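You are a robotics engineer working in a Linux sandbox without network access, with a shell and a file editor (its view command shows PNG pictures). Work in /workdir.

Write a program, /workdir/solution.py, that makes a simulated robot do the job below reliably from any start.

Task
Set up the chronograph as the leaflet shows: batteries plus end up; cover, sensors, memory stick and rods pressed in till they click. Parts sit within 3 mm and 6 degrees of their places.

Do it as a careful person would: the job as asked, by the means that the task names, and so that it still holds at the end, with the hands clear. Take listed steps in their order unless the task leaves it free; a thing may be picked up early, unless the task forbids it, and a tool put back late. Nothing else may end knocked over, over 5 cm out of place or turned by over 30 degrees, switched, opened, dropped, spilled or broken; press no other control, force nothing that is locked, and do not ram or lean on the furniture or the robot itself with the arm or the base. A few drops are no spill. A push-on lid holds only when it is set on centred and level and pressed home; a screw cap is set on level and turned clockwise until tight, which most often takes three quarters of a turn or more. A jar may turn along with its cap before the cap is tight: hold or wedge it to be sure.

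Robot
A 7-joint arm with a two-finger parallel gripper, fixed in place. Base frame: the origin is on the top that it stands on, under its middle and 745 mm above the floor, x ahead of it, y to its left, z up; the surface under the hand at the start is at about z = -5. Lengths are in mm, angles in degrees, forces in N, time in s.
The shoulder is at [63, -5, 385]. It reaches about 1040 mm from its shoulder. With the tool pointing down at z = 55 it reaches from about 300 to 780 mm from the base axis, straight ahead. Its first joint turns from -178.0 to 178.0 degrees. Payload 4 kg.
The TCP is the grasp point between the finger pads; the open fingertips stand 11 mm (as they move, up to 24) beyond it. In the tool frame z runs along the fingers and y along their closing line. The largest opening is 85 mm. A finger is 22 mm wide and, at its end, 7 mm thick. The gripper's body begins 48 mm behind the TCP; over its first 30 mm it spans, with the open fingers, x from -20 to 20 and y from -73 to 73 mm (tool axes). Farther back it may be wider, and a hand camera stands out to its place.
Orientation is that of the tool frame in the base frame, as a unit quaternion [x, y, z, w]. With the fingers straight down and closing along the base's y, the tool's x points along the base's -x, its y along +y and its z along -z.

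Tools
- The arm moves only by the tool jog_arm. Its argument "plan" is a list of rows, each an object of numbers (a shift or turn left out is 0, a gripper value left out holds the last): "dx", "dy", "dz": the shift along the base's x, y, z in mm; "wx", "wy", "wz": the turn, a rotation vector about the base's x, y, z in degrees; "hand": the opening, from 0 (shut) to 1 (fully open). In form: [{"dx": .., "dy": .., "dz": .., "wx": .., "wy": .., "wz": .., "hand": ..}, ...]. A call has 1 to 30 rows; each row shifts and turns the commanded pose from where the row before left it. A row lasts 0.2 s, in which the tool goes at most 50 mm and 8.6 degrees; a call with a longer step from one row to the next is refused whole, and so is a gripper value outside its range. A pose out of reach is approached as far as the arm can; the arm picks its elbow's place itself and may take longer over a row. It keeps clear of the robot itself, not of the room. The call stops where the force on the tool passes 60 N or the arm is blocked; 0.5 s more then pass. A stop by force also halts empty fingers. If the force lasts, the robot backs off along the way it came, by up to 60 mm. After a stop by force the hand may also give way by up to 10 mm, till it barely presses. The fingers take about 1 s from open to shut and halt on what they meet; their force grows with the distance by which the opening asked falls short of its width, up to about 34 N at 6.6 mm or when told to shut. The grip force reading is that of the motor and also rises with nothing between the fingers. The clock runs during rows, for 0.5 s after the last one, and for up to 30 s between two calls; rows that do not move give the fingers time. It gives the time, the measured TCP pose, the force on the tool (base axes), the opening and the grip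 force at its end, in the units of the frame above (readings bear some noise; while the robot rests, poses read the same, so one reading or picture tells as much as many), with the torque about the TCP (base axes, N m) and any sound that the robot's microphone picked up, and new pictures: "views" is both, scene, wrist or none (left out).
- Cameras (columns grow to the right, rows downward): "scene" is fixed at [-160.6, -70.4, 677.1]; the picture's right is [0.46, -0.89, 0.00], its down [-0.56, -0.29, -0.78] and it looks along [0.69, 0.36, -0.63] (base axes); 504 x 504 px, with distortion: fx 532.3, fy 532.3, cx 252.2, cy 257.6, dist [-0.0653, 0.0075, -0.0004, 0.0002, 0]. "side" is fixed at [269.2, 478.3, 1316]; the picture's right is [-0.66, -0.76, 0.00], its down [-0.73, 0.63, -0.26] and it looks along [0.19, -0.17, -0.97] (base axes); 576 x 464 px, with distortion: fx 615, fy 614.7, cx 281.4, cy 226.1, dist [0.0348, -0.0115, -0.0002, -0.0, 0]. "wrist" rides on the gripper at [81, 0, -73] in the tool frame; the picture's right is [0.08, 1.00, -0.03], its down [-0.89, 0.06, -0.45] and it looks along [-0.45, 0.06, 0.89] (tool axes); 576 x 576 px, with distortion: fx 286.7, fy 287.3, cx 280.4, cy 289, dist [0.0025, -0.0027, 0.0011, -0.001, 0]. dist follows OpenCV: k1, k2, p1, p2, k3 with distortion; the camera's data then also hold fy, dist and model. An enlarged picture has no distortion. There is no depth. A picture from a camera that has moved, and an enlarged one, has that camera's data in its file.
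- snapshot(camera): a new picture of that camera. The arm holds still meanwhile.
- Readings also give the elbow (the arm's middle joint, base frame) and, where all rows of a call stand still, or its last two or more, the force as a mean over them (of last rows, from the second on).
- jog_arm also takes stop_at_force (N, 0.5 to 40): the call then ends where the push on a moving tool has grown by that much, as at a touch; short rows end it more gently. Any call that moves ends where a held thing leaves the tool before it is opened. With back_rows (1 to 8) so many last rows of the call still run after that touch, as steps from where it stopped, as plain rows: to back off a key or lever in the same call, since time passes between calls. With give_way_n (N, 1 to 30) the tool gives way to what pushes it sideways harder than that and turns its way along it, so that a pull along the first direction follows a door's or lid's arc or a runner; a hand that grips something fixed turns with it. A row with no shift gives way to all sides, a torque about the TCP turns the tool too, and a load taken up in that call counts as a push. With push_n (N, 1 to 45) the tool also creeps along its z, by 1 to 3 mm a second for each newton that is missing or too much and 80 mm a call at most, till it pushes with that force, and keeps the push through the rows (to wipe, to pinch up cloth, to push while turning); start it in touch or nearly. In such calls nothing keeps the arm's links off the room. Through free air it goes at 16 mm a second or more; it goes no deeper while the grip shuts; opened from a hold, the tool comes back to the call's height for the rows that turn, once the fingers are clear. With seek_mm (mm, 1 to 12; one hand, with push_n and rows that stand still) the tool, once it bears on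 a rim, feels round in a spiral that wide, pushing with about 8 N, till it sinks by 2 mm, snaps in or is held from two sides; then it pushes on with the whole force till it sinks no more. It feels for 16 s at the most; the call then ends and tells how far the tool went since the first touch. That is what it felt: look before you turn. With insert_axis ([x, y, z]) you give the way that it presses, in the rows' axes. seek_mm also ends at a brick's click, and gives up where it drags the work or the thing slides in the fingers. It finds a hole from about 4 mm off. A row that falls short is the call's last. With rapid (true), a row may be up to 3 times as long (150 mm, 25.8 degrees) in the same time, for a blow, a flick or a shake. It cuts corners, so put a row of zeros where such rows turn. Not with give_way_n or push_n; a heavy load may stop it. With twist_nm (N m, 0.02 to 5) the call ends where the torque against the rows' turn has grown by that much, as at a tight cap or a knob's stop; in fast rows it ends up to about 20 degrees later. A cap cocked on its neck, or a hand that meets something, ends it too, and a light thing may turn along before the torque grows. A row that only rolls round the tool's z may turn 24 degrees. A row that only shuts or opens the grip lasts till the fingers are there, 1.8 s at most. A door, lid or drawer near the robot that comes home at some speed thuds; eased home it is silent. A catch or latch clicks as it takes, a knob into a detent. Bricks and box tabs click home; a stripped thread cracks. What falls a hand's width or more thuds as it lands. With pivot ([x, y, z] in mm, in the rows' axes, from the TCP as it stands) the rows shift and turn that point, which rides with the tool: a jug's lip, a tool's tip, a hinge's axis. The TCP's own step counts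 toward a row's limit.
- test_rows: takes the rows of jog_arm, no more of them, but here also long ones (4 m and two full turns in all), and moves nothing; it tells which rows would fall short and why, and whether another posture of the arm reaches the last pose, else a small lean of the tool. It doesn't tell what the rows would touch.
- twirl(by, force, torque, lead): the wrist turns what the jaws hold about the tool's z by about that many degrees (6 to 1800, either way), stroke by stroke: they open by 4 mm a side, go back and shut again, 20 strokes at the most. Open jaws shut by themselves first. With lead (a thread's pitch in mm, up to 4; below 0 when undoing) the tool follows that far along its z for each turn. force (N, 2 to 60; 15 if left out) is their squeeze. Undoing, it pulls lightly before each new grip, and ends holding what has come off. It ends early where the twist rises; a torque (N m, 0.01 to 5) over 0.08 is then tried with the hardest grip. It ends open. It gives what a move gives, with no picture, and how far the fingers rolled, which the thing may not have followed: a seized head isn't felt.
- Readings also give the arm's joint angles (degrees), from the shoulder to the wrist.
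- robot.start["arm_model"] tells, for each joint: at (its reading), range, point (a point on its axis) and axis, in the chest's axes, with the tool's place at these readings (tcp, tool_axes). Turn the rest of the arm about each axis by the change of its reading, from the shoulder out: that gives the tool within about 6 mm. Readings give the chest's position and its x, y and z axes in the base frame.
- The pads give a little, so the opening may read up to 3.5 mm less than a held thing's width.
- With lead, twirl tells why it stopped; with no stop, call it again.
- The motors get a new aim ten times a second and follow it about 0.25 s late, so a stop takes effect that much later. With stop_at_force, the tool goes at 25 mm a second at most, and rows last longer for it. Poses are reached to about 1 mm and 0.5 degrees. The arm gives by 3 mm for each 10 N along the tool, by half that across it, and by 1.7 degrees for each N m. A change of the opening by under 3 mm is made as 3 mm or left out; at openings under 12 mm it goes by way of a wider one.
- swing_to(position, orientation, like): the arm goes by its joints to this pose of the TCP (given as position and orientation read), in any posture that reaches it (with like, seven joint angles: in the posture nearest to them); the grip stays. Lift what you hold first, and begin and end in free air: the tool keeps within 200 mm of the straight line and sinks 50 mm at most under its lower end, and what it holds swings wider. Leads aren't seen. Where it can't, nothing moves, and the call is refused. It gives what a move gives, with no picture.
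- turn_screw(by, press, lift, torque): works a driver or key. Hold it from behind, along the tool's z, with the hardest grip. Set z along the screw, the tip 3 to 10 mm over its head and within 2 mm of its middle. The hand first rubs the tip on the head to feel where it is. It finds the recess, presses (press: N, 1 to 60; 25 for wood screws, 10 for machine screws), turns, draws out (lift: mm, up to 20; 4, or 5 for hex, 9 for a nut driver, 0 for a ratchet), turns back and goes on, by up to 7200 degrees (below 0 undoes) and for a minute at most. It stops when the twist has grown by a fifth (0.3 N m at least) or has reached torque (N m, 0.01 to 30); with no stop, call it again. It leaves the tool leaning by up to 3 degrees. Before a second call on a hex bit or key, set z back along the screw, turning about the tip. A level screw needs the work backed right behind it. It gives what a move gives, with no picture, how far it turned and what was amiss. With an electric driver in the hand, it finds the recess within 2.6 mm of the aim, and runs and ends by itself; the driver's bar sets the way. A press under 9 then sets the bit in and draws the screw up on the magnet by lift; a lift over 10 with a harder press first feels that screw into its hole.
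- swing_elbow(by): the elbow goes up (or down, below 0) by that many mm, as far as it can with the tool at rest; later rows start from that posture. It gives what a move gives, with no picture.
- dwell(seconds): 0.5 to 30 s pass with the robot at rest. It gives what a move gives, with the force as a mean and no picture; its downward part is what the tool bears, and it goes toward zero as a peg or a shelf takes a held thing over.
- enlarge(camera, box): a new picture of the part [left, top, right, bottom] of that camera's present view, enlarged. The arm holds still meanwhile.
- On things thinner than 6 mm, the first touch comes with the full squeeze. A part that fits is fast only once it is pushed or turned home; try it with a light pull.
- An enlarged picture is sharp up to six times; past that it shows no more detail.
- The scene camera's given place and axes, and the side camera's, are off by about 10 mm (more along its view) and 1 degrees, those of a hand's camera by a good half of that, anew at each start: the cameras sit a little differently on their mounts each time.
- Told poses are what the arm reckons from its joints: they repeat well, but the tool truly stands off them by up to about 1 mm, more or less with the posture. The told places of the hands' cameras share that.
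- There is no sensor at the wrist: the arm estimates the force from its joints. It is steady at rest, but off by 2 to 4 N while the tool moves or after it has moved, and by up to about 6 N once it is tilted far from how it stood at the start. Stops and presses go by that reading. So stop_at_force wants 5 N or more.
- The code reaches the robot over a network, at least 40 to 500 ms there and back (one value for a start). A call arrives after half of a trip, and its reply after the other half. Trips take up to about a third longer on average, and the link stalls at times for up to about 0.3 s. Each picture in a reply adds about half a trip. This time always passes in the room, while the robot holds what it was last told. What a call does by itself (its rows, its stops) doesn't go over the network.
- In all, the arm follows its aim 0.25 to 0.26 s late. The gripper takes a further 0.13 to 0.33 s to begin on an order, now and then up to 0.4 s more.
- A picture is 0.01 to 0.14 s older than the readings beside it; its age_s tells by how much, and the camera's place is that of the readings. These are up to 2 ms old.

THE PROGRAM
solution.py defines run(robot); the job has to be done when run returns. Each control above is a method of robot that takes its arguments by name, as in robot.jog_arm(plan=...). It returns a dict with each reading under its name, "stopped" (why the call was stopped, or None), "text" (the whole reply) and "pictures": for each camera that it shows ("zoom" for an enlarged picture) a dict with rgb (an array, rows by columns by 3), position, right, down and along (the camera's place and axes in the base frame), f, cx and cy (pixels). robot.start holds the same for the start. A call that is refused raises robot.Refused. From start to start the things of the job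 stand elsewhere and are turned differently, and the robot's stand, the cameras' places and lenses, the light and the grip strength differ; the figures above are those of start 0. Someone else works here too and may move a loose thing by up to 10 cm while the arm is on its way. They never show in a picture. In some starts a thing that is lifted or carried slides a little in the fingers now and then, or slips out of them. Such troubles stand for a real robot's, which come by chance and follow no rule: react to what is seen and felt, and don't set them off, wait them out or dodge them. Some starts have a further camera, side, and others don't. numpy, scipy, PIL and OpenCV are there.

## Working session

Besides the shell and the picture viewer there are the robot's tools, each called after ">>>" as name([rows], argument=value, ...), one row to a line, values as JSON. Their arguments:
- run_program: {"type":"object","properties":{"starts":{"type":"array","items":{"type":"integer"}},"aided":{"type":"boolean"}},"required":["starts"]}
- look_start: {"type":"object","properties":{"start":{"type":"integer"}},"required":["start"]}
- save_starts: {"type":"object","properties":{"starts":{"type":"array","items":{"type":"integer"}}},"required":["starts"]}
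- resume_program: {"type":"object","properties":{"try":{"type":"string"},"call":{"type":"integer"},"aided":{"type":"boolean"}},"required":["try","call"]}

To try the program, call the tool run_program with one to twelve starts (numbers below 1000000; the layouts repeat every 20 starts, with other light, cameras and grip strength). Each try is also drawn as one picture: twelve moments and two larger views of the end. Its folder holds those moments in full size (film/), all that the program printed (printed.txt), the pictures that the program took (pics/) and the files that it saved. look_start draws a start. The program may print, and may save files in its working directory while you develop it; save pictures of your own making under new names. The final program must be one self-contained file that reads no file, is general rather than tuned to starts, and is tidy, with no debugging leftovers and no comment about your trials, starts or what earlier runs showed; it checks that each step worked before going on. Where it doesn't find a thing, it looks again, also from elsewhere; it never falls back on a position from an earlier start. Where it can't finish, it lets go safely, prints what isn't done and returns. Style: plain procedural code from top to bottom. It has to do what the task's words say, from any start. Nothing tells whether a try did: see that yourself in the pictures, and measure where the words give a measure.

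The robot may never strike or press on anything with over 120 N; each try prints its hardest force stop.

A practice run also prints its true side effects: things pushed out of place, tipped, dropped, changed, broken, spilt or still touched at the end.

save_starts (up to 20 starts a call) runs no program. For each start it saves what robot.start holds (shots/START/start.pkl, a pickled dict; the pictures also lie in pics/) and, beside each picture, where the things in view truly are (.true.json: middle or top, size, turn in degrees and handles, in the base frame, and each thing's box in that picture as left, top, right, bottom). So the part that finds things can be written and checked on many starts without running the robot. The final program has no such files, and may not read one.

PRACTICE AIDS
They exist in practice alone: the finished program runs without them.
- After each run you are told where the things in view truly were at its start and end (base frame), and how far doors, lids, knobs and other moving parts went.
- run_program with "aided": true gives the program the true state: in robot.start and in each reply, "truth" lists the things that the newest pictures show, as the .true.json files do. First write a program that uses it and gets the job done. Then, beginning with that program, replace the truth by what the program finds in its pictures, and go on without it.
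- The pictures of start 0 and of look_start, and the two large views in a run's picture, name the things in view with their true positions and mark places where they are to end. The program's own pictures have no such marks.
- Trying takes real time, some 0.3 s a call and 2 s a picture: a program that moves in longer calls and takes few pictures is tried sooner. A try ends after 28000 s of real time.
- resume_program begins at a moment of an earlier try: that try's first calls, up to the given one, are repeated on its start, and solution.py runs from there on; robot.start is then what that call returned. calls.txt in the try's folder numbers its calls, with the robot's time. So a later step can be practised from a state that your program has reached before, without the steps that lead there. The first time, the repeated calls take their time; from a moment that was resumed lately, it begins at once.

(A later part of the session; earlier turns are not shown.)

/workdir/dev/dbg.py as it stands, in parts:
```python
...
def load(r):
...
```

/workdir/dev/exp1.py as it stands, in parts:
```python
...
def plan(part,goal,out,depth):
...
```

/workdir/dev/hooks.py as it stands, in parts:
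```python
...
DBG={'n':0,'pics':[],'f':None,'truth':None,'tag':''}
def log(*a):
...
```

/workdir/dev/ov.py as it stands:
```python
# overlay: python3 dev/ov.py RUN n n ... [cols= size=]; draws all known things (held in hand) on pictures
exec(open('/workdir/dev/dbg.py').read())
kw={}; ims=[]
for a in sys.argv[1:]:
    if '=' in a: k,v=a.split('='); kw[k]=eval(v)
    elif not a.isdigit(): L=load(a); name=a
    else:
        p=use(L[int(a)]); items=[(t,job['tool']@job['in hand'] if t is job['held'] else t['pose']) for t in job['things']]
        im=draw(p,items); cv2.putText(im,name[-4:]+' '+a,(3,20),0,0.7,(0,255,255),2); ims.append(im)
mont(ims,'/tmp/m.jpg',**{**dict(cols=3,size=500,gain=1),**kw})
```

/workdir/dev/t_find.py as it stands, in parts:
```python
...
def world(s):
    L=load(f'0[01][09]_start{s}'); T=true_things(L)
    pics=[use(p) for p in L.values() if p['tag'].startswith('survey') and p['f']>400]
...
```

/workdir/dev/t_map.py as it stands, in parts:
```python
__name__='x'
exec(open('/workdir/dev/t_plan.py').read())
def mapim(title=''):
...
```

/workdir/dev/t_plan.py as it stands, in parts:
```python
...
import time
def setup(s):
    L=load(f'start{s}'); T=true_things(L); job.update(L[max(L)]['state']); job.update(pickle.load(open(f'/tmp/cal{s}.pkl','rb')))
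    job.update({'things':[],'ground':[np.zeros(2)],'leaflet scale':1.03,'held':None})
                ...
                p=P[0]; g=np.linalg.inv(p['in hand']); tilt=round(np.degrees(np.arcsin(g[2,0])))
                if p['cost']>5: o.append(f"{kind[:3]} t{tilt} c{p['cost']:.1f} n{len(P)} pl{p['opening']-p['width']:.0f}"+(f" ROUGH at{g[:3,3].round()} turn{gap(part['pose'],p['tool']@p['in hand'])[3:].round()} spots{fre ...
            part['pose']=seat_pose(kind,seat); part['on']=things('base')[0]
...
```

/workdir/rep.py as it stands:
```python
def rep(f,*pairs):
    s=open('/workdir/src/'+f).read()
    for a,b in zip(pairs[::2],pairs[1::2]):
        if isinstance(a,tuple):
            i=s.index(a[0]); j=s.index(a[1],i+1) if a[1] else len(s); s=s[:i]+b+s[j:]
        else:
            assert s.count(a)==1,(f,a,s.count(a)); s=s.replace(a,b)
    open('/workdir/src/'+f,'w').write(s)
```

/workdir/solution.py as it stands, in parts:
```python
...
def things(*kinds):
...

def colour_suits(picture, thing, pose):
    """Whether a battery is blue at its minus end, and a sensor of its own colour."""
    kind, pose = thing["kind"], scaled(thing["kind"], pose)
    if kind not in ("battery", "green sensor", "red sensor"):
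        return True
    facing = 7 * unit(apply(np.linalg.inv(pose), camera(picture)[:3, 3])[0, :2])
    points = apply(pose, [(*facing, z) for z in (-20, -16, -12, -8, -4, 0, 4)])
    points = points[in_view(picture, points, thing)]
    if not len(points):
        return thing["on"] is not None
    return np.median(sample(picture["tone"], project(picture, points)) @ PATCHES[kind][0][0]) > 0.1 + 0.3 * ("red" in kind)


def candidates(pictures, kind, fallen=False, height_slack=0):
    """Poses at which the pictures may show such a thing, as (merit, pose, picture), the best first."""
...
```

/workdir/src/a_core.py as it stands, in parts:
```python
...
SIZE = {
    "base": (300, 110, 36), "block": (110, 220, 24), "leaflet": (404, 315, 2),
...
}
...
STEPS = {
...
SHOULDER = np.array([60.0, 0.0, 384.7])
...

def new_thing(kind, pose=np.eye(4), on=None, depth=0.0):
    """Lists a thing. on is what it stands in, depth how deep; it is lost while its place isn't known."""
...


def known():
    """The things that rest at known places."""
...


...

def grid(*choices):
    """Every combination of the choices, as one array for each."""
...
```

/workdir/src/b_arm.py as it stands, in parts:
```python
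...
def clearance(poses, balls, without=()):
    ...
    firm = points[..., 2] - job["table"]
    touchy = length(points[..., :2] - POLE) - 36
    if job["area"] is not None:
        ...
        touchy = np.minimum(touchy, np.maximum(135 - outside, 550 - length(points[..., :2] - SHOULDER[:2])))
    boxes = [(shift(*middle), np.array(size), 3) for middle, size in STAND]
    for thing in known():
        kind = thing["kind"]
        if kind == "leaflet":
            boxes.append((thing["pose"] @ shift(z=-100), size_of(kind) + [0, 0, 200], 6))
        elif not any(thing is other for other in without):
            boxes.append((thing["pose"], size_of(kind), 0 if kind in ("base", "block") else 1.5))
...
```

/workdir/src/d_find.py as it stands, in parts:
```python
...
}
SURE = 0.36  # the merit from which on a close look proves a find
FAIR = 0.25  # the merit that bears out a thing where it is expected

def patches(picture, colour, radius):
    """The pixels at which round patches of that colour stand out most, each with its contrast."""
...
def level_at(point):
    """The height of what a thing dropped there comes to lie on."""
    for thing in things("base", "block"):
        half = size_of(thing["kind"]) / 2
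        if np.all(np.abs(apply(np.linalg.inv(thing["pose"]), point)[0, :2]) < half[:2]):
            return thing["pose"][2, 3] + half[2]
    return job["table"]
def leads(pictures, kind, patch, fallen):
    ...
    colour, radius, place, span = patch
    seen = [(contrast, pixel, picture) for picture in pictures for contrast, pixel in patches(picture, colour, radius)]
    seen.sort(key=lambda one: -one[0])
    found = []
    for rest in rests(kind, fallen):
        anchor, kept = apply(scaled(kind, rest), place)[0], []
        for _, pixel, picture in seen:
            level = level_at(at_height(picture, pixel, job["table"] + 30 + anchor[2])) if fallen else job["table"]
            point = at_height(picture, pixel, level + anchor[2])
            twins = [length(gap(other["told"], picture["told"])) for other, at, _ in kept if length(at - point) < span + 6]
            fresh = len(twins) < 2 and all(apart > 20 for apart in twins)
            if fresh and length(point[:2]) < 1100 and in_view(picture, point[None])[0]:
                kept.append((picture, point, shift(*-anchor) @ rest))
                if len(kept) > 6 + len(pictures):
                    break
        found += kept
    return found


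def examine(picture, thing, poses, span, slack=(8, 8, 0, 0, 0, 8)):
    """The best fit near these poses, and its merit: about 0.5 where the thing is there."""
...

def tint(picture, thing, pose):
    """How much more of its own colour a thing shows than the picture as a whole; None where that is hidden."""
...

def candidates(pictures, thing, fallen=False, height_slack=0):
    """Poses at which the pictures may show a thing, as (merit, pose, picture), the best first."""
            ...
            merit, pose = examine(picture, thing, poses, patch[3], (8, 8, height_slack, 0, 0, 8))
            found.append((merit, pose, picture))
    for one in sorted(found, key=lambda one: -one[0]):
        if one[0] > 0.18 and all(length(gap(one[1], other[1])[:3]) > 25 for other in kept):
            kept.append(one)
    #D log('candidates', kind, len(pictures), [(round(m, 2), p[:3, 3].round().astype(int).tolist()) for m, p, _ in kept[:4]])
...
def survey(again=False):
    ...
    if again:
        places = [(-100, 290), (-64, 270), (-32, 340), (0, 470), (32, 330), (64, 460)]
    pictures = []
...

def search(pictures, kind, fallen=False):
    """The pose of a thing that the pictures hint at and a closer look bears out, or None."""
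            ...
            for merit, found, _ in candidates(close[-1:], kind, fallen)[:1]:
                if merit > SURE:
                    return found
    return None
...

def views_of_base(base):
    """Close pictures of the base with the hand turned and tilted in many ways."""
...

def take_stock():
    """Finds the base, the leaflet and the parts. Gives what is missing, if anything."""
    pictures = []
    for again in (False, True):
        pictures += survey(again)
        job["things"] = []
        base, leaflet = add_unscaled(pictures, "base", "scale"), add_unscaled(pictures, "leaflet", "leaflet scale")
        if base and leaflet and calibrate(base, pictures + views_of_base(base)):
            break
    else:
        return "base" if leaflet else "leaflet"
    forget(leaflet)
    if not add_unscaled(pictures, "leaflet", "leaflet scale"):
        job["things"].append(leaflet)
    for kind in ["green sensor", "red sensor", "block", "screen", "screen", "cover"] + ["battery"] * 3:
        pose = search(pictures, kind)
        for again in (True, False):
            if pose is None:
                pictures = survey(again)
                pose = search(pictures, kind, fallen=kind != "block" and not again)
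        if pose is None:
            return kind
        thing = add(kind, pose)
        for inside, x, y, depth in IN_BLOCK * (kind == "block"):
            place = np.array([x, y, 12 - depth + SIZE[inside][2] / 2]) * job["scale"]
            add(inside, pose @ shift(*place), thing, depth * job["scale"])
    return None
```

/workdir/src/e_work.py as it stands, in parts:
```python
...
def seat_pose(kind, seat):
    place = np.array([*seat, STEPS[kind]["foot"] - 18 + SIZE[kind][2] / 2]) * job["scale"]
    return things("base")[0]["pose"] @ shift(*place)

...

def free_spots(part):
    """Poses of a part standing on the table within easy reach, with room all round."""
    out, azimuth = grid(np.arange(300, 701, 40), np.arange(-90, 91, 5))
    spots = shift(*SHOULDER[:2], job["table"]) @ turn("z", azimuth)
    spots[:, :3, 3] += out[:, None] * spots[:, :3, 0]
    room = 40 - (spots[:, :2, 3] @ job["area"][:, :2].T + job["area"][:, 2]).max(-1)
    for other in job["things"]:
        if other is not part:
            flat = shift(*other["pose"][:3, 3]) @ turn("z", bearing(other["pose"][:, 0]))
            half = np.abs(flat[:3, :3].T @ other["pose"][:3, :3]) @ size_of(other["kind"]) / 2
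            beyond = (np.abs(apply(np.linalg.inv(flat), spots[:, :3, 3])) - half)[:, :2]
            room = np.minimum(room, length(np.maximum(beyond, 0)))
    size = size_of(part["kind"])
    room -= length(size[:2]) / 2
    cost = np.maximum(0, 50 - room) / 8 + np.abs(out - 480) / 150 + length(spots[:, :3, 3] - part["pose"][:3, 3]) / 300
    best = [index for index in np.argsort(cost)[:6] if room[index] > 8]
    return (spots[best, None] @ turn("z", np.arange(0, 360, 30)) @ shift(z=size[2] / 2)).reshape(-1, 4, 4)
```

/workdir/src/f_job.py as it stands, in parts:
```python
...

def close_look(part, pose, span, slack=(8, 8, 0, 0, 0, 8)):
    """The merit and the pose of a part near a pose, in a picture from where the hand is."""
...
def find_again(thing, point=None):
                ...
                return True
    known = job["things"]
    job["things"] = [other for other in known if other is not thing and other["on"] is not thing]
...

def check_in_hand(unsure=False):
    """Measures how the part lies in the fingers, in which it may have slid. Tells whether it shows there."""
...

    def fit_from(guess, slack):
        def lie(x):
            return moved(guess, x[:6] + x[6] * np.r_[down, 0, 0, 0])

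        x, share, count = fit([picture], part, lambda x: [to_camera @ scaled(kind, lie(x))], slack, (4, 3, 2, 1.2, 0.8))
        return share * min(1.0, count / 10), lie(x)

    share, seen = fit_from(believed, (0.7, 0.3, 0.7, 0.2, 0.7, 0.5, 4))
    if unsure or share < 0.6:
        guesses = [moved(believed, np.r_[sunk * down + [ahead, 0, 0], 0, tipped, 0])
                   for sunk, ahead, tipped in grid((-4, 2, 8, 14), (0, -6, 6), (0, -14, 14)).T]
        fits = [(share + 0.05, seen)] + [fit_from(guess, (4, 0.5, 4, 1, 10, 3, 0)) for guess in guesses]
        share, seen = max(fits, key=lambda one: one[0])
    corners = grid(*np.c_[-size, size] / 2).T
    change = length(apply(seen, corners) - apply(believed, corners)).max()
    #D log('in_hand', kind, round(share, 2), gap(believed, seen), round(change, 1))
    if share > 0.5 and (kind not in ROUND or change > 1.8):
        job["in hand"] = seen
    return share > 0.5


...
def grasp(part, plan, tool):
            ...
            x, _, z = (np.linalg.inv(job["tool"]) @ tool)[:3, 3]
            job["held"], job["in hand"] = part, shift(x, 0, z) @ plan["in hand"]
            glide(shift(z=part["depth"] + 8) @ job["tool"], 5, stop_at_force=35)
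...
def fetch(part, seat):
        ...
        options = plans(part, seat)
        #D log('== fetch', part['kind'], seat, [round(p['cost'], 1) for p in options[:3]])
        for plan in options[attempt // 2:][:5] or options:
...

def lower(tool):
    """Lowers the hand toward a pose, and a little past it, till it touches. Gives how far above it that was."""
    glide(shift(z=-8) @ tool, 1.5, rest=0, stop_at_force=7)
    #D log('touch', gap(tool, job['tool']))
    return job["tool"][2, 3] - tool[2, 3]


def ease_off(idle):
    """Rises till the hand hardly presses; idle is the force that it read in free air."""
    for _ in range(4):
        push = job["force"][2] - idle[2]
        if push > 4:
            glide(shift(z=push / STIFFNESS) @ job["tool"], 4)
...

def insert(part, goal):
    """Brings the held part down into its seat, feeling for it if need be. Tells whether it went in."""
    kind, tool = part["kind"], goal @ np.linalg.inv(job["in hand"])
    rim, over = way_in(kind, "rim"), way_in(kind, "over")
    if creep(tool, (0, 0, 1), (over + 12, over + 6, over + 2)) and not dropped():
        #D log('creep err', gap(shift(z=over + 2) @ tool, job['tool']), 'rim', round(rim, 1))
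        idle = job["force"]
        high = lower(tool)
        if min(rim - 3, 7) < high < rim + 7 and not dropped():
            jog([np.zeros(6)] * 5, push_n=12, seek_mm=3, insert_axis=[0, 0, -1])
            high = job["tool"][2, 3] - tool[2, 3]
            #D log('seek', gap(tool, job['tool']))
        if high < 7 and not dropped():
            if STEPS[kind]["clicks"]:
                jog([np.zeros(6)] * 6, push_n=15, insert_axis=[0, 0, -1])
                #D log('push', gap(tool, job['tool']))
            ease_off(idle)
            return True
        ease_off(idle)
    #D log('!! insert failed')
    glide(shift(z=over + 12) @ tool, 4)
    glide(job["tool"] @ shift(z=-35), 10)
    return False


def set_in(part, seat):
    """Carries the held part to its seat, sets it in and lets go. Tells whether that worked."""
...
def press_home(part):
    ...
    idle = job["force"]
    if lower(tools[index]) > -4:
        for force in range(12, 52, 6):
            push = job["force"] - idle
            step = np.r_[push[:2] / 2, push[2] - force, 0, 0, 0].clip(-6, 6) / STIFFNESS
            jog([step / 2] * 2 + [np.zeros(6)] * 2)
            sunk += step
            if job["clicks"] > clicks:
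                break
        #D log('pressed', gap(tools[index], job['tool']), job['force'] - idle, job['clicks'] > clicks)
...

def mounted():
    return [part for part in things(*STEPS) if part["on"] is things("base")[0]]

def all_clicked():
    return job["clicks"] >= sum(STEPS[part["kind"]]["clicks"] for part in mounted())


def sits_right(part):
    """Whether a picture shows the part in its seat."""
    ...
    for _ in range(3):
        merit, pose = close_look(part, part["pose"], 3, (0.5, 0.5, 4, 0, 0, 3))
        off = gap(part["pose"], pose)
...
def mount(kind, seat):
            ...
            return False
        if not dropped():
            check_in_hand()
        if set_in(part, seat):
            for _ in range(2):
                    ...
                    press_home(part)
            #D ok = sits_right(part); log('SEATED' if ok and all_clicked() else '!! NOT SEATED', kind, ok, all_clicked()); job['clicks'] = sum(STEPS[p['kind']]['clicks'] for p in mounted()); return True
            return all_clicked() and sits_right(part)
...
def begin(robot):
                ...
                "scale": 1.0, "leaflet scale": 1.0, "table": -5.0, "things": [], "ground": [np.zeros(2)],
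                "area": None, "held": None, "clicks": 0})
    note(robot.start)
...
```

View /tmp/m.jpg

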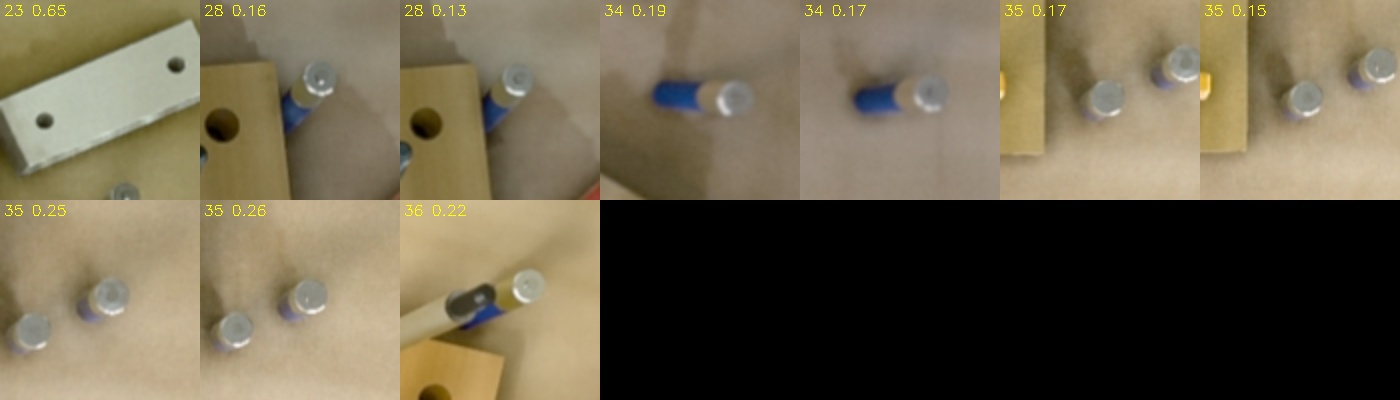

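```bash
cd /workdir && python3 - <<'E'
from rep import rep
rep('a_core.py',('def new_thing','def known'),'''def new_thing(kind, pose=None, on=None, depth=0.0):
    """Lists a thing. on is what it stands in, depth how deep; it is lost while its place isn't known."""
    thing = {"kind": kind, "pose": shift() if pose is None else pose, "on": on, "depth": depth, "lost": pose is None}
    job["things"].append(thing)
    return thing


''','''def grid(''','''def claim(kind, pose):
    """Widens the work area, the part of the table that the kit takes up, by a thing."""
    job["ground"] += [apply(pose, [side * size_of(kind)[0] / 2, 0, 0])[0, :2] for side in (-1, 1)]
    job["area"] = ConvexHull(job["ground"]).equations


def outside(points):
    """How far points lie outside the work area."""
    return np.maximum(0, (points[..., :2] @ job["area"][:, :2].T + job["area"][:, 2]).max(-1))


def grid(''')
rep('b_arm.py',('    touchy = length(points','    boxes = [(shift'),'''    walls = np.maximum(135 - outside(points), 550 - length(points[..., :2] - SHOULDER[:2]))
    touchy = np.minimum(walls, length(points[..., :2] - POLE) - 36)
''')
rep('d_find.py',('SURE = 0.36','def patches'),'''LEAST_TINT = {"green sensor": 0.45, "red sensor": 0.5, "battery": 0.25, "stick": 0.3, "cover": -0.3}
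SURE = 0.32  # the merit from which on a close look proves a find
FAIR = 0.2  # the merit that bears out a thing where it is expected


''',
('    seen = [(contrast','def examine'),'''    seen = [(contrast, pixel, picture) for picture in pictures for contrast, pixel in patches(picture, colour, radius)]
    seen.sort(key=lambda one: -one[0] / (150 + outside(at_height(one[2], one[1], job["table"]))))
    found = []
    for rest in rests(kind, fallen):
        anchor, kept = apply(scaled(kind, rest), place)[0], []
        for _, pixel, picture in seen:
            level = level_at(at_height(picture, pixel, job["table"] + 30 + anchor[2])) if fallen else job["table"]
            point = at_height(picture, pixel, level + anchor[2])
            twins = [other["told"] for other, at, _ in kept if length(at - point) < span + 6]
            fresh = len(twins) < 2 and all(length(gap(twin, picture["told"])) > 20 for twin in twins)
            if fresh and length(point[:2]) < 1100 and in_view(picture, point[None])[0]:
                kept.append((picture, point, shift(*-anchor) @ rest))
                if len(kept) > 6 + len(pictures):
                    break
        found += kept
    return found


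''',
'''    for thing in things("base", "block"):
        half = size_of(thing["kind"]) / 2
        if np.all(np.abs(apply(np.linalg.inv(thing["pose"]), point)[0, :2]) < half[:2]):
''','''    for thing in known():
        half = size_of(thing["kind"]) / 2
        within = np.all(np.abs(apply(np.linalg.inv(thing["pose"]), point)[0, :2]) < half[:2])
        if within and thing["kind"] in ("base", "block"):
''',
('def tint','def candidates'),'''def colour_suits(picture, thing, pose):
    """Whether a thing shows more of its own colour than the picture as a whole does."""
    if thing["kind"] not in LEAST_TINT:
        return True
    colour, _, place, _ = PATCHES[thing["kind"]][0]
    pose = scaled(thing["kind"], pose) @ shift(*place)
    facing = min(SIZE[thing["kind"]]) / 2 * unit(apply(np.linalg.inv(pose), camera(picture)[:3, 3])[0, :2])
    points = apply(pose, [(*facing, z) for z in range(-14, 7, 4)])
    points = points[in_view(picture, points, thing)]
    least = np.median(picture["tone"][::8, ::8] @ colour) + LEAST_TINT[thing["kind"]]
    return len(points) > 0 and np.median(sample(picture["tone"], project(picture, points)) @ colour) > least


''',
('            found.append((merit','            kept.append(one)'),'''            if merit > 0.1 and colour_suits(picture, thing, pose):
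                found.append((merit, pose, picture))
    for one in sorted(found, key=lambda one: -one[0] / (500 + outside(one[1][:3, 3]))):
        if all(length(gap(one[1], other[1])[:3]) > 20 for other in kept):
''',
'(0, 470), (32, 330), (64, 460)','(0, 430), (32, 330), (64, 430)',
('def search(','def views_of_base'),'''def look_round(point, radius):
    """Pictures of the ground round a point, from three sides."""
    wide, close = [], []
    for _ in range(3):
        for picture in look_at(point, radius, wide):
            wide.append(picture)
            close += [zoom(point + spot, 0.6 * radius) for spot in circle(0, 0, 0, 1.1 * radius, 4)[:, :3]]
    return close


def search(pictures, thing, fallen=False):
    """Finds a thing that the pictures hint at, if a closer look bears that out. Tells whether it did."""
    kind = thing["kind"]
    for hint, pose, _ in candidates(pictures, thing, fallen)[:3]:
        if hint > SURE and not fallen:
            claim(kind, pose)
        close = []
        for _ in range(1 + (hint > FAIR)):
            close += look_at(pose[:3, 3], length(size_of(kind)) / 2 + 35, close)
            for merit, found, _ in candidates(close[-1:], thing, fallen)[:1]:
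                if merit > SURE:
                    put(thing, found)
                    claim(kind, found)
                    return True
    return False


def search_about(point, thing):
    """Looks for a thing round a point, then all over the table. A part may have fallen over."""
    reach = length(size_of(thing["kind"])) / 2
    for look in (lambda: look_at(point, reach + 130), lambda: look_round(point, 280), lambda: survey(True), survey):
        pictures = look()
        if any(search(pictures, thing, fallen) for fallen in (False, True)[:1 + (thing["kind"] in STEPS)]):
            return True
    return False


def find_unscaled(pictures, thing, scale):
    """Finds a thing of unknown scale, which follows from its standing on the table."""
    for merit, pose, picture in candidates(pictures, thing, height_slack=25)[:1]:
        if merit > FAIR:
            eye = camera(picture)[:3, 3]
            factor = (eye[2] - job["table"]) / (eye[2] - pose[2, 3] + rests(thing["kind"], False)[0][2, 3])
            job[scale] *= factor
            put(thing, shift(*(factor - 1) * (pose[:3, 3] - eye)) @ pose)
            return True
    return False


''',
('def take_stock',None),'''def take_stock():
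    """Finds the base, the leaflet and the parts. Gives what is missing, if anything."""
    base, leaflet, pictures = new_thing("base"), new_thing("leaflet"), []
    job["base"] = base
    for again in (False, True):
        pictures += survey(again)
        base["lost"] = leaflet["lost"] = True
        found = [find_unscaled(pictures, base, "scale"), find_unscaled(pictures, leaflet, "leaflet scale")]
        if all(found) and calibrate(base, pictures + views_of_base(base)):
            break
    else:
        return "leaflet" if leaflet["lost"] else "base"
    leaflet["lost"] = True
    find_unscaled(pictures, leaflet, "leaflet scale")
    for thing in (base, leaflet):
        thing["lost"] = False
        claim(thing["kind"], thing["pose"])
    middle = base["pose"][:3, 3]
    for kind in ["green sensor", "red sensor", "block", "screen", "screen", "cover"] + ["battery"] * 3:
        thing = new_thing(kind)
        for inside, x, y, depth in IN_BLOCK if kind == "block" else ():
            place = np.array([x, y, 12 - depth + SIZE[inside][2] / 2]) * job["scale"]
            new_thing(inside, shift(*place), thing, depth * job["scale"])
        if not search(pictures, thing):
            pictures += look_round(middle, 300)
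            if not search(pictures, thing) and not search_about(base["pose"][:3, 3], thing):
                return kind
        if kind == "block":
            middle = thing["pose"][:3, 3]
    return None


''')
rep('e_work.py','things("base")[0]','job["base"]',('def free_spots',None),'''def free_spots(part):
    """Poses of a part standing on the table within easy reach, with room all round."""
    out, azimuth = grid(np.arange(290, 701, 15), np.arange(-100, 101, 2))
    spots = np.c_[SHOULDER[0] + out * cos(azimuth), out * sin(azimuth), 0 * out + job["table"]]
    size, room = size_of(part["kind"]), 120 - 2 * outside(spots)
    for other in known():
        flat = shift(*other["pose"][:3, 3]) @ turn("z", bearing(other["pose"][:, 0]))
        half = np.abs(flat[:3, :3].T @ other["pose"][:3, :3]) @ size_of(other["kind"]) / 2
        beyond = (np.abs(apply(np.linalg.inv(flat), spots)) - half)[:, :2]
        room = np.minimum(room, length(np.maximum(beyond, 0)))
    room -= length(size[:2]) / 2
    cost = np.maximum(0, 50 - room) / 8 + np.abs(out - 480) / 150 + length(spots - part["pose"][:3, 3]) / 300
    best = []
    for index in np.argsort(cost):
        if room[index] > 6 and len(best) < 4 and all(length(spots[index] - spot) > 40 for spot in best):
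            best.append(spots[index])
    return np.array([shift(*spot) @ turn("z", angle) @ shift(z=size[2] / 2)
                     for spot in best for angle in range(0, 360, 30)])


''')
s=open('src/f_job.py').read().replace('things("base")[0]','job["base"]'); open('src/f_job.py','w').write(s)
rep('f_job.py',('    known = job["things"]','def check_in_hand'),'''    thing.update(lost=True, on=None, depth=0.0)
    return search_about(thing["pose"][:3, 3] if point is None else point, thing)


''','''            if merit > SURE:
                put(thing''','''            if merit > (FAIR if thing["on"] else SURE):
                put(thing''',
('    def fit_from','    corners = grid'),'''    def fit_from(guess, slack):
        """x: a shift and turn, a slide downward, and an error of the camera in judging distance."""
        def lie(x):
            return moved(guess, x[:6] + x[6] * np.r_[down, 0, 0, 0])

        def views(x):
            return [to_camera @ scaled(kind, lie(x)) @ stretch(1 + x[7])]

        x, share, count = fit([picture], part, views, slack, (4, 3, 2, 1.2, 0.8))
        #D DBG['x'] = x
        return share * min(1.0, count / 10), lie(x)

    share, seen = fit_from(believed, (0.3, 0.3, 0.3, 0.3, 0.7, 1, 4, 0.015))
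    #D log('   first', round(share, 2), DBG['x'] * [1, 1, 1, 1, 1, 1, 1, 100])
    if unsure or share < 0.6:
        guesses = [moved(believed, np.r_[sunk * down + [ahead, 0, 0], 0, tipped, 0])
                   for sunk, ahead, tipped in grid((-5, 0, 6, 12), (0, -6, 6), (0, -14, 14)).T]
        fits = [(share + 0.03, seen)] + [fit_from(guess, (4, 1, 4, 2, 10, 4, 0, 0.004)) for guess in guesses]
        share, seen = max(fits, key=lambda one: one[0])
''',
('def insert','def set_in'),'''def insert(part, goal):
    """Brings the held part down into its seat, feeling for it if need be. Tells whether it went in."""
    kind, tool, clicks = part["kind"], goal @ np.linalg.inv(job["in hand"]), job["clicks"]
    rim, over, still = way_in(kind, "rim"), way_in(kind, "over"), [np.zeros(6)] * 6
    if creep(tool, (0, 0, 1), (over + 12, over + 6, over + 2)) and not dropped():
        #D log('creep err', gap(shift(z=over + 2) @ tool, job['tool']), 'rim', round(rim, 1))
        idle = job["force"]
        lower(tool)
        if STEPS[kind]["clicks"] and above(tool) < rim + 7 and not dropped():
            jog(still, push_n=15, insert_axis=[0, 0, -1])
            #D log('push', gap(tool, job['tool']))
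        if 5.5 < above(tool) < rim + 7 and job["clicks"] == clicks and not dropped():
            ease_off(idle)
            jog(still, push_n=12, seek_mm=2.5, insert_axis=[0, 0, -1])
            #D log('seek', gap(tool, job['tool']))
        sunk = above(tool) < 5.5 or job["clicks"] > clicks
        ease_off(idle)
        if sunk and not dropped():
            return True
    #D log('!! insert failed')
    glide(shift(z=over + 12 - above(tool)) @ job["tool"], 4)
    glide(job["tool"] @ shift(z=-35), 10)
    return False


''',
('def lower(','def ease_off'),'''def lower(tool):
    """Lowers the hand toward a pose, and a little past it, till it touches."""
    glide(shift(z=-8) @ tool, 1.5, rest=0, stop_at_force=7)
    #D log('touch', gap(tool, job['tool']))


def above(tool):
    """How much higher than in that pose the hand is."""
    return job["tool"][2, 3] - tool[2, 3]


''',
'''    if lower(tools[index]) > -4:
        for force in range(12, 52, 6):
''','''    lower(tools[index])
    if above(tools[index]) > -4:
        for force in range(12, 52, 6):
''','''            if job["clicks"] > clicks:
                break''','''            if job["clicks"] > clicks or force * above(tools[index]) > 150:
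                break''',
('def mounted','def sits_right'),'''def all_clicked():
    return job["clicks"] >= sum(STEPS[part["kind"]]["clicks"] for part in riders(job["base"]))


''','(0.5, 0.5, 4, 0, 0, 3)','(2, 2, 0, 0, 0, 3)',
'''things(kind) if part["on"] is not job["base"]]''','''job["things"] if part["kind"] == kind and part["on"] is not job["base"]]''',
'''        if not dropped():
            check_in_hand()
        if set_in(part, seat):''','''        if not dropped():
            check_in_hand(unsure=job["rough"])
        if not job["rough"] and set_in(part, seat):''','for p in mounted())','for p in riders(job["base"]))',
'''job["held"], job["in hand"] = part, shift(x, 0, z) @ plan["in hand"]''','''job.update({"held": part, "in hand": shift(x, 0, z) @ plan["in hand"], "rough": plan["rough"]})''',
'"area": None','"area": np.zeros((1, 3))')
s=open('dev/t_plan.py').read()
s=s.replace("def setup(s):\n","def add(k,P,on=None,d=0):\n    claim(k,P); t=new_thing(k,P,on,d); job['base']=t if k=='base' else job.get('base'); return t\ndef things(k): return [t for t in job['things'] if t['kind']==k]\ndef setup(s):\n").replace("load(f'start{s}')","load(f'0[01][09]_start{s}')").replace("spots{free_spots(part)[:1,:2,3].round()}","spots{(job.update(held=part),free_spots(part),job.update(held=None))[1].reshape(-1,4,4)[::12,:2,3].round().tolist()}")
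open('dev/t_plan.py','w').write(s)
E
python3 build.py hooks; python3 dev/t_plan.py "[22,23,24,31]"
cat > sm.sh <<'E'
# summary of run logs: bash sm.sh RUNPREFIX
for d in /workdir/runs/$1*; do echo "--- $(basename $d): $(tail -1 $d/printed.txt | cut -c1-100)"; python3 - $d/log.txt <<'P'
import sys,re
o=[]
for l in open(sys.argv[1]):
    l=l.rstrip()
    if l.startswith('  #'):
        n=l.split()[0]
        for w in re.findall(r'heard: (?!snap)[a-z, ]+|stopped[^:]*: (?!touch).{0,70}',l): o.append(n+' '+w)
    elif l.startswith('== fetch'): o.append('|'+l[9:12]+n+'('+re.sub(r'.*\[([^,\]]*).*',r'\1',l)+')')
    elif l.startswith('!!') or 'REFUSED' in l: o.append(l.strip()[:32])
    elif l.startswith('seek'): o.append('seek')
    elif l.startswith('pressed'): o.append('P%.0f'%float(l.split('[')[2].split(']')[0].split()[-1])+('' if l.endswith('True') else 'X'))
    elif l.startswith('close_look'): o.append(re.search(r' 0?(\.\d+) \[',l).group(1))
    elif l.startswith(('real',)): o.append(l)
print(' '.join(o))
P
done
E
```

```text
22 cov t-30 c12.5 n26 pl17 ROUGH at[ 9.  0. 26.] turn[-3. 12. 14.] spots[[402.0, -197.0], [363.0, -204.0], [375.0, -153.0], [331.0, -170.0]] q[-46.  49. -15. 133.   4.  30. -45.] 4
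23 gre t-20 c12.5 n9 pl17 ROUGH at[ 0. -6. 27.] turn[  4. -11.  14.] spots[[542.0, -51.0], [575.0, 0.0], [534.0, -101.0], [587.0, -55.0]] q[ -8.  79.   0.  27. -24.  78. -47.] 5
24 cov t0 c16.9 n3 pl14 ROUGH at[-32.   0.  29.] turn[ 3. 24.  0.] spots[[102.0, -302.0], [185.0, -437.0], [416.0, 259.0], [121.0, -345.0]] q[ 15.  44. -15. 136.  -8.  21.  64.] 4
31 cov t-30 c11.3 n17 pl13 ROUGH at[-9. -0. 28.] turn[ -0.  -0. -14.] spots[[506.0, -257.0], [489.0, -312.0], [558.0, -222.0], [120.0, -284.0]] q[ 64.  47.  15. 134.   1.  29.  22.]; sti t-20 c5.2 n6 pl12 4
```

>>> run_program(starts=[21,22,23,24], aided=true)

```text
start 21: the program ran to its end; ended at 1129 s after 532 calls; force stops 0; side effects: none; picture: runs/012_start21/film.png
truly, at the start (base frame, mm): chronograph base middle [285.0, 271.0, 10.0], turned -7.0 degrees; battery middle [596.0, -50.0, 15.0], turned 135.0 degrees; battery middle [533.0, 240.0, 15.0], turned -144.0 degrees; battery middle [519.0, 194.0, 15.0], turned -136.0 degrees; light screen middle [456.0, 355.0, -3.0], turned 95.0 degrees; light screen middle [598.0, 236.0, -3.0], turned -170.0 degrees; green sensor middle [847.0, 316.0, 5.0], turned -68.0 degrees; red sensor middle [677.0, 353.0, 5.0], turned -108.0 degrees; battery cover middle [392.0, 109.0, 5.0], turned 39.0 degrees; memory stick middle [755.0, 132.0, 25.0], turned -177.0 degrees; screen rod middle [700.0, 129.0, 66.0], turned 144.0 degrees; screen rod middle [697.0, 183.0, 66.0], turned 113.0 degrees; screen rod middle [694.0, 237.0, 66.0], turned -61.0 degrees; screen rod middle [690.0, 291.0, 66.0], turned 50.0 degrees; chronograph leaflet middle [417.0, 514.0, 116.0], turned -2.0 degrees; reducer ring middle [91.0, 302.0, -1.0], turned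 -76.0 degrees
truly, at the end (base frame, mm): chronograph base middle [285.0, 271.0, 10.0], turned -7.0 degrees; battery middle [259.0, 297.0, 27.0], turned -172.0 degrees; battery middle [288.0, 293.0, 27.0], turned 163.0 degrees; battery middle [317.0, 289.0, 27.0], turned -174.0 degrees; light screen middle [174.0, 286.0, 136.0], turned 173.0 degrees; light screen middle [397.0, 258.0, 136.0], turned 173.0 degrees; green sensor middle [173.0, 285.0, 28.0], turned 173.0 degrees; red sensor middle [397.0, 257.0, 28.0], turned 173.0 degrees; battery cover middle [288.0, 293.0, 41.0], turned -7.0 degrees; memory stick middle [334.0, 236.0, 42.0], turned 173.0 degrees; screen rod middle [401.0, 294.0, 74.0], turned 161.0 degrees; screen rod middle [392.0, 221.0, 74.0], turned 94.0 degrees; screen rod middle [178.0, 322.0, 74.0], turned -56.0 degrees; screen rod middle [169.0, 248.0, 74.0], turned 54.0 degrees; chronograph leaflet middle [417.0, 514.0, 116.0], turned -2.0 degrees; reducer ring middle [91.0, 302.0, -1.0], turned -76.0 degrees
truly, parts that move: blind slat turns from -2 (shut) to 82 (open) degrees: 0 at the start, 0 to 0 on the way, 0 at the end
The chronograph is set up.

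start 22: the program ran to its end; ended at 885 s after 459 calls; force stops 0; side effects: none; picture: runs/012_start22/film.png
truly, at the start (base frame, mm): chronograph base middle [327.0, 184.0, 18.0], turned -31.0 degrees; battery middle [782.0, -133.0, 22.0], turned 141.0 degrees; battery middle [661.0, -71.0, 22.0], turned 5.0 degrees; battery middle [445.0, -30.0, 22.0], turned -27.0 degrees; light screen middle [581.0, 113.0, 5.0], turned 48.0 degrees; light screen middle [486.0, -50.0, 5.0], turned -46.0 degrees; green sensor middle [609.0, -12.0, 13.0], turned 139.0 degrees; red sensor middle [674.0, -266.0, 13.0], turned -5.0 degrees; battery cover middle [179.0, -13.0, 13.0], turned -84.0 degrees; memory stick middle [555.0, -290.0, 31.0], turned 155.0 degrees; screen rod middle [507.0, -267.0, 71.0], turned 75.0 degrees; screen rod middle [529.0, -221.0, 71.0], turned 145.0 degrees; screen rod middle [551.0, -174.0, 71.0], turned -28.0 degrees; screen rod middle [573.0, -128.0, 71.0], turned 72.0 degrees; chronograph parts block middle [564.0, -209.0, 10.0], turned -25.0 degrees; blind slat middle [593.0, -612.0, 389.0], turned to 0.0 degrees (shut -2.0, open 82.0)
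truly, at the end (base frame, mm): chronograph base middle [328.0, 183.0, 18.0], turned -31.0 degrees; battery middle [315.0, 215.0, 34.0], turned -85.0 degrees; battery middle [339.0, 200.0, 34.0], turned -25.0 degrees; battery middle [364.0, 186.0, 34.0], turned -58.0 degrees; light screen middle [236.0, 236.0, 138.0], turned 149.0 degrees; light screen middle [421.0, 128.0, 138.0], turned -30.0 degrees; green sensor middle [236.0, 237.0, 34.0], turned 149.0 degrees; red sensor middle [421.0, 128.0, 34.0], turned -30.0 degrees; battery cover middle [339.0, 200.0, 47.0], turned -31.0 degrees; memory stick middle [359.0, 132.0, 43.0], turned 149.0 degrees; screen rod middle [403.0, 97.0, 78.0], turned 96.0 degrees; screen rod middle [439.0, 159.0, 78.0], turned -160.0 degrees; screen rod middle [254.0, 268.0, 78.0], turned -3.0 degrees; screen rod middle [218.0, 207.0, 78.0], turned 97.0 degrees; chronograph leaflet middle [596.0, 272.0, 125.0], turned -33.0 degrees; reducer ring middle [117.0, 249.0, 8.0], turned -153.0 degrees
truly, parts that move: blind slat turns from -2 (shut) to 82 (open) degrees: 0 at the start, 0 to 0 on the way, 0 at the end
The chronograph is set up.

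start 23: the program ran to its end; ended at 982 s after 550 calls; force stops 0; side effects: none; picture: runs/012_start23/film.png
truly, at the start (base frame, mm): chronograph base middle [381.0, 109.0, 16.0], turned -33.0 degrees; battery middle [513.0, -21.0, 21.0], turned 141.0 degrees; battery middle [720.0, -291.0, 21.0], turned -13.0 degrees; battery middle [585.0, -41.0, 21.0], turned -67.0 degrees; light screen middle [778.0, -250.0, 4.0], turned -111.0 degrees; light screen middle [445.0, -217.0, 4.0], turned -33.0 degrees; green sensor middle [776.0, 52.0, 11.0], turned 13.0 degrees; red sensor middle [596.0, -376.0, 11.0], turned -177.0 degrees; battery cover middle [422.0, -78.0, 12.0], turned -71.0 degrees; memory stick middle [658.0, -251.0, 30.0], turned 149.0 degrees; screen rod middle [615.0, -221.0, 70.0], turned -109.0 degrees; screen rod middle [645.0, -178.0, 70.0], turned 28.0 degrees; screen rod middle [675.0, -135.0, 70.0], turned -57.0 degrees; screen rod middle [705.0, -93.0, 70.0], turned 106.0 degrees; chronograph leaflet middle [581.0, 197.0, 125.0], turned -31.0 degrees; chronograph parts block middle [681.0, -172.0, 8.0], turned -35.0 degrees
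truly, at the end (base frame, mm): chronograph base middle [381.0, 109.0, 16.0], turned -33.0 degrees; battery middle [417.0, 111.0, 32.0], turned 107.0 degrees; battery middle [369.0, 142.0, 32.0], turned 44.0 degrees; battery middle [392.0, 126.0, 32.0], turned -100.0 degrees; light screen middle [473.0, 50.0, 138.0], turned -33.0 degrees; light screen middle [290.0, 168.0, 138.0], turned -33.0 degrees; green sensor middle [289.0, 168.0, 33.0], turned 147.0 degrees; red sensor middle [473.0, 50.0, 33.0], turned 147.0 degrees; battery cover middle [396.0, 129.0, 50.0], turned -33.0 degrees; memory stick middle [410.0, 57.0, 42.0], turned 147.0 degrees; screen rod middle [492.0, 80.0, 78.0], turned -73.0 degrees; screen rod middle [453.0, 20.0, 78.0], turned 1.0 degrees; screen rod middle [309.0, 199.0, 78.0], turned -38.0 degrees; screen rod middle [270.0, 138.0, 78.0], turned 70.0 degrees; chronograph leaflet middle [592.0, 213.0, 125.0], turned -25.0 degrees; reducer ring middle [211.0, 225.0, 6.0], turned -141.0 degrees
truly, parts that move: blind slat turns from -2 (shut) to 82 (open) degrees: 0 at the start, 0 to 0 on the way, 0 at the end
The chronograph is set up.

start 24: the program ran to its end; ended at 385 s after 191 calls; force stops 0; side effects: cg cover is still touched; picture: runs/012_start24/film.png
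truly, at the start (base frame, mm): chronograph base middle [276.0, 163.0, 16.0], turned -80.0 degrees; battery middle [410.0, -144.0, 21.0], turned 169.0 degrees; battery middle [181.0, -418.0, 21.0], turned -46.0 degrees; battery middle [120.0, -309.0, 21.0], turned -99.0 degrees; light screen middle [328.0, -117.0, 2.0], turned -177.0 degrees; light screen middle [397.0, -43.0, 2.0], turned 29.0 degrees; green sensor middle [470.0, -293.0, 10.0], turned -101.0 degrees; red sensor middle [308.0, -359.0, 10.0], turned 112.0 degrees; battery cover middle [156.0, 114.0, 11.0], turned -96.0 degrees; memory stick middle [232.0, -308.0, 31.0], turned 100.0 degrees; screen rod middle [223.0, -251.0, 74.0], turned -61.0 degrees; screen rod middle [278.0, -242.0, 74.0], turned -95.0 degrees; screen rod middle [333.0, -232.0, 74.0], turned 80.0 degrees; screen rod middle [389.0, -222.0, 74.0], turned 55.0 degrees; chronograph leaflet middle [567.0, -17.0, 126.0], turned -81.0 degrees; chronograph parts block middle [310.0, -265.0, 7.0], turned -80.0 degrees
truly, at the end (base frame, mm): chronograph base middle [276.0, 163.0, 16.0], turned -80.0 degrees; battery middle [299.0, 167.0, 33.0], turned -45.0 degrees; battery middle [293.0, 197.0, 33.0], turned 133.0 degrees; battery middle [304.0, 137.0, 33.0], turned 1.0 degrees; light screen middle [328.0, -117.0, 2.0], turned -177.0 degrees; light screen middle [397.0, -43.0, 2.0], turned 29.0 degrees; green sensor middle [470.0, -293.0, 10.0], turned -101.0 degrees; red sensor middle [308.0, -359.0, 10.0], turned 112.0 degrees; battery cover middle [266.0, 86.0, 247.0], turned -68.0 degrees; memory stick middle [232.0, -308.0, 31.0], turned 100.0 degrees; screen rod middle [223.0, -251.0, 74.0], turned -61.0 degrees; screen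 rod middle [278.0, -242.0, 74.0], turned -95.0 degrees; screen rod middle [333.0, -232.0, 74.0], turned 80.0 degrees; screen rod middle [389.0, -222.0, 74.0], turned 55.0 degrees; chronograph leaflet middle [567.0, -17.0, 126.0], turned -81.0 degrees; reducer ring middle [375.0, 339.0, 4.0], turned 157.0 degrees
truly, parts that move: blind slat turns from -2 (shut) to 82 (open) degrees: 0 at the start, 0 to 0 on the way, 0 at the end
Not done: cover, green sensor, red sensor, stick, rod, rod, rod, rod, screen, screen
```

```bash
cd /workdir && bash sm.sh 012; sec(){ awk "/== fetch $2/{f=1} /== fetch $3/{f=0} f" runs/$1/log.txt | grep -v " pic " | cut -c1-170; }; sec 012_start21 stick rod | tail -22
```

```text
--- 012_start21: The chronograph is set up.
|bat#54(1.6) .44 .48 |bat#75(1.9) .43 .52 |bat#97(1.7) .44 .5 |cov#119(2.0) .67 P9 .34 |gre#152(6.4) .47 P28 .47 |red#193(1.8) .55 P30 .48 |sti#231(2.8) .59 seek !! insert failed seek !! insert failed seek !! insert failed seek P16X P16X .55 !! NOT SEATED stick True False |rod#321(2.2) .35 P36 .44 |rod#359(1.7) .35 P31 .44 |rod#395(1.7) .33 P32 .42 |rod#432(1.7) .35 P30 .38 |scr#469(3.3) .63 .18 .47 |scr#495(1.7) .0 !! find_again screen |scr#506(1.8) .64 .22 .42 real 905 cpu 66
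--- 012_start22: The chronograph is set up.
|bat#54(2.7) .42 .34 |bat#75(2.0) .43 .46 |bat#96(2.0) .41 .49 |cov#117(12.5) .64 !! put_aside 48 |cov#133(1.9) .53 P15 .21 |gre#167(1.7) .56 P36 .51 |red#204(1.7) .51 P26 .49 |sti#240(3.5) .56 !! put_aside 48 |sti#258(1.8) .43 .63 |rod#282(2.5) .36 .39 |rod#308(1.7) .35 P14 .4 |rod#344(2.0) .33 !! put_aside 48 |rod#361(1.6) .33 #382 stopped in row 6: it sank and bears again, or is held from two sides seek .32 |rod#385(1.6) .3 .31 |scr#410(1.8) .63 .24 |scr#434(1.7) .65 .28 real 681 cpu 65
--- 012_start23: The chronograph is set up.
|bat#53(1.7) .43 .44 |bat#76(2.0) .49 .52 |bat#97(1.9) .52 .52 |cov#118(1.9) .72 P24X P21X .29 .41 .27 !! NOT SEATED cover False False |gre#171(10.4) .45 !! grasp failed 40.8 28.50963794 !! find_again green sensor |gre#183(10.4) .47 !! grasp failed 40.8 28.50963794 !! find_again green sensor |gre#194(10.3) .49 !! grasp failed 40.4 28.50963794 !! find_again green sensor |gre#205(9.7) .53 !! put_aside 48 |gre#222(1.8) .48 P30 .38 |red#259(1.7) .45 P16 .5 |sti#297(2.8) .6 .66 |rod#323(2.6) .38 seek P28 .41 |rod#362(1.7) .4 P20 .42 |rod#396(1.7) .38 P24 .41 |rod#432(1.6) .4 P23 .4 |scr#467(3.4) .66 .23 |scr#490(1.8) .0 !! find_again screen |scr#527(2.6) .69 .38 real 801 cpu 83
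--- 012_start24: Not done: cover, green sensor, red sensor, stick, rod, rod, rod, rod, screen, screen
REFUSED swing_to it found no way |bat#78(2.0) .42 .51 |bat#101(1.9) .51 .57 |bat#123(1.8) .43 .57 |cov#150(16.8) .67 !! grasp failed 32.0 35.82458226 !! find_again cover |cov#161(26.0) .52 !! grasp failed 53.1 35.82458226 !! find_again cover |cov#178(23.7) .67 !! put_aside 48 !! put_aside 48 real 328 cpu 63
touch [ 1.33 -0.02  7.24 -0.23  0.01  0.01]
  #306 698s jog_a d=[0.2, -0.1, -2.3] -> [336.8, 235.2, 88.0] F [-0.1, 0.8, 4.7] w 0.0
  #307 700s jog_a d=[0.1, -0.1, -2.3] -> [336.8, 235.1, 87.9] F [-0.2, -0.1, 11.7] w 0.0
  #308 702s jog_a d=[0.0, -0.3, -2.3] -> [336.9, 235.4, 87.5] F [-1.0, 0.7, 15.5] w 0.0
pressed [ 1.63  0.38  6.74  0.11 -0.12  0.01] [-0.6 -0.8 15.5] False
  #309 704s jog_a d=[-0.3, 0.5, 6.9] -> [335.5, 234.3, 87.6] F [0.1, 0.6, 0.4] w 0.0
  #310 706s jog_a d=[-0.2, 0.7, 43.2] -> [335.2, 234.9, 130.6] F [-0.1, 1.7, -0.3] w 0.0
  #311 707s jog_a d=[0, 0, 0] -> [335.0, 234.8, 130.4] F [-0.1, 1.8, -0.3] w 0.0
  #312 708s swing -> [335.4, 234.8, 115.7] F [0.0, 1.7, -0.3] w 0.0 q [ 41  37   1 123  -1  20 -47]
press_home stick 0.0
  #313 710s jog_a stop_at_force=12 d=[-0.1, 0.2, -20.9] -> [335.6, 235.1, 94.9] F [-0.3, -0.3, -1.8] w 0.0
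  #314 712s jog_a stop_at_force=12 d=[-0.3, -0.1, -5.1] -> [334.8, 235.3, 89.7] F [-0.6, 0.5, -0.8] w 0.0
  #315 714s jog_a stop_at_force=7 d=[0.5, -0.3, -16.9] -> [335.8, 235.2, 87.8] F [0.5, 1.6, -0.8] w 0.0 stopped in row 5: touch
touch [ 0.53  0.18  7.04  0.11 -0.01 -0.11]
  #316 716s jog_a d=[0.2, 0.2, -2.3] -> [335.8, 235.5, 87.7] F [0.1, 2.0, 5.3] w 0.0
  #317 717s jog_a d=[0.1, 0.3, -2.3] -> [336.2, 236.2, 87.6] F [0.0, 0.9, 10.6] w 0.0
  #318 719s jog_a d=[0.1, 0.1, -2.3] -> [336.4, 236.5, 87.5] F [-0.7, 1.1, 15.3] w 0.0
pressed [ 1.13  1.48  6.74  0.34 -0.02  0.  ] [-0.1  0.6 16.1] False
  #319 721s jog_a d=[-0.5, -0.6, 6.9] -> [335.3, 235.1, 87.5] F [0.2, 1.0, -1.5] w 0.0
  #320 723s jog_a d=[-0.0, -0.1, 43.3] -> [335.0, 235.2, 131.4] F [0.1, 1.5, -2.0] w 0.0
close_look stick 0.55 [-2.75  0.55 -0.    0.    0.    0.05]
!! NOT SEATED stick True False
```

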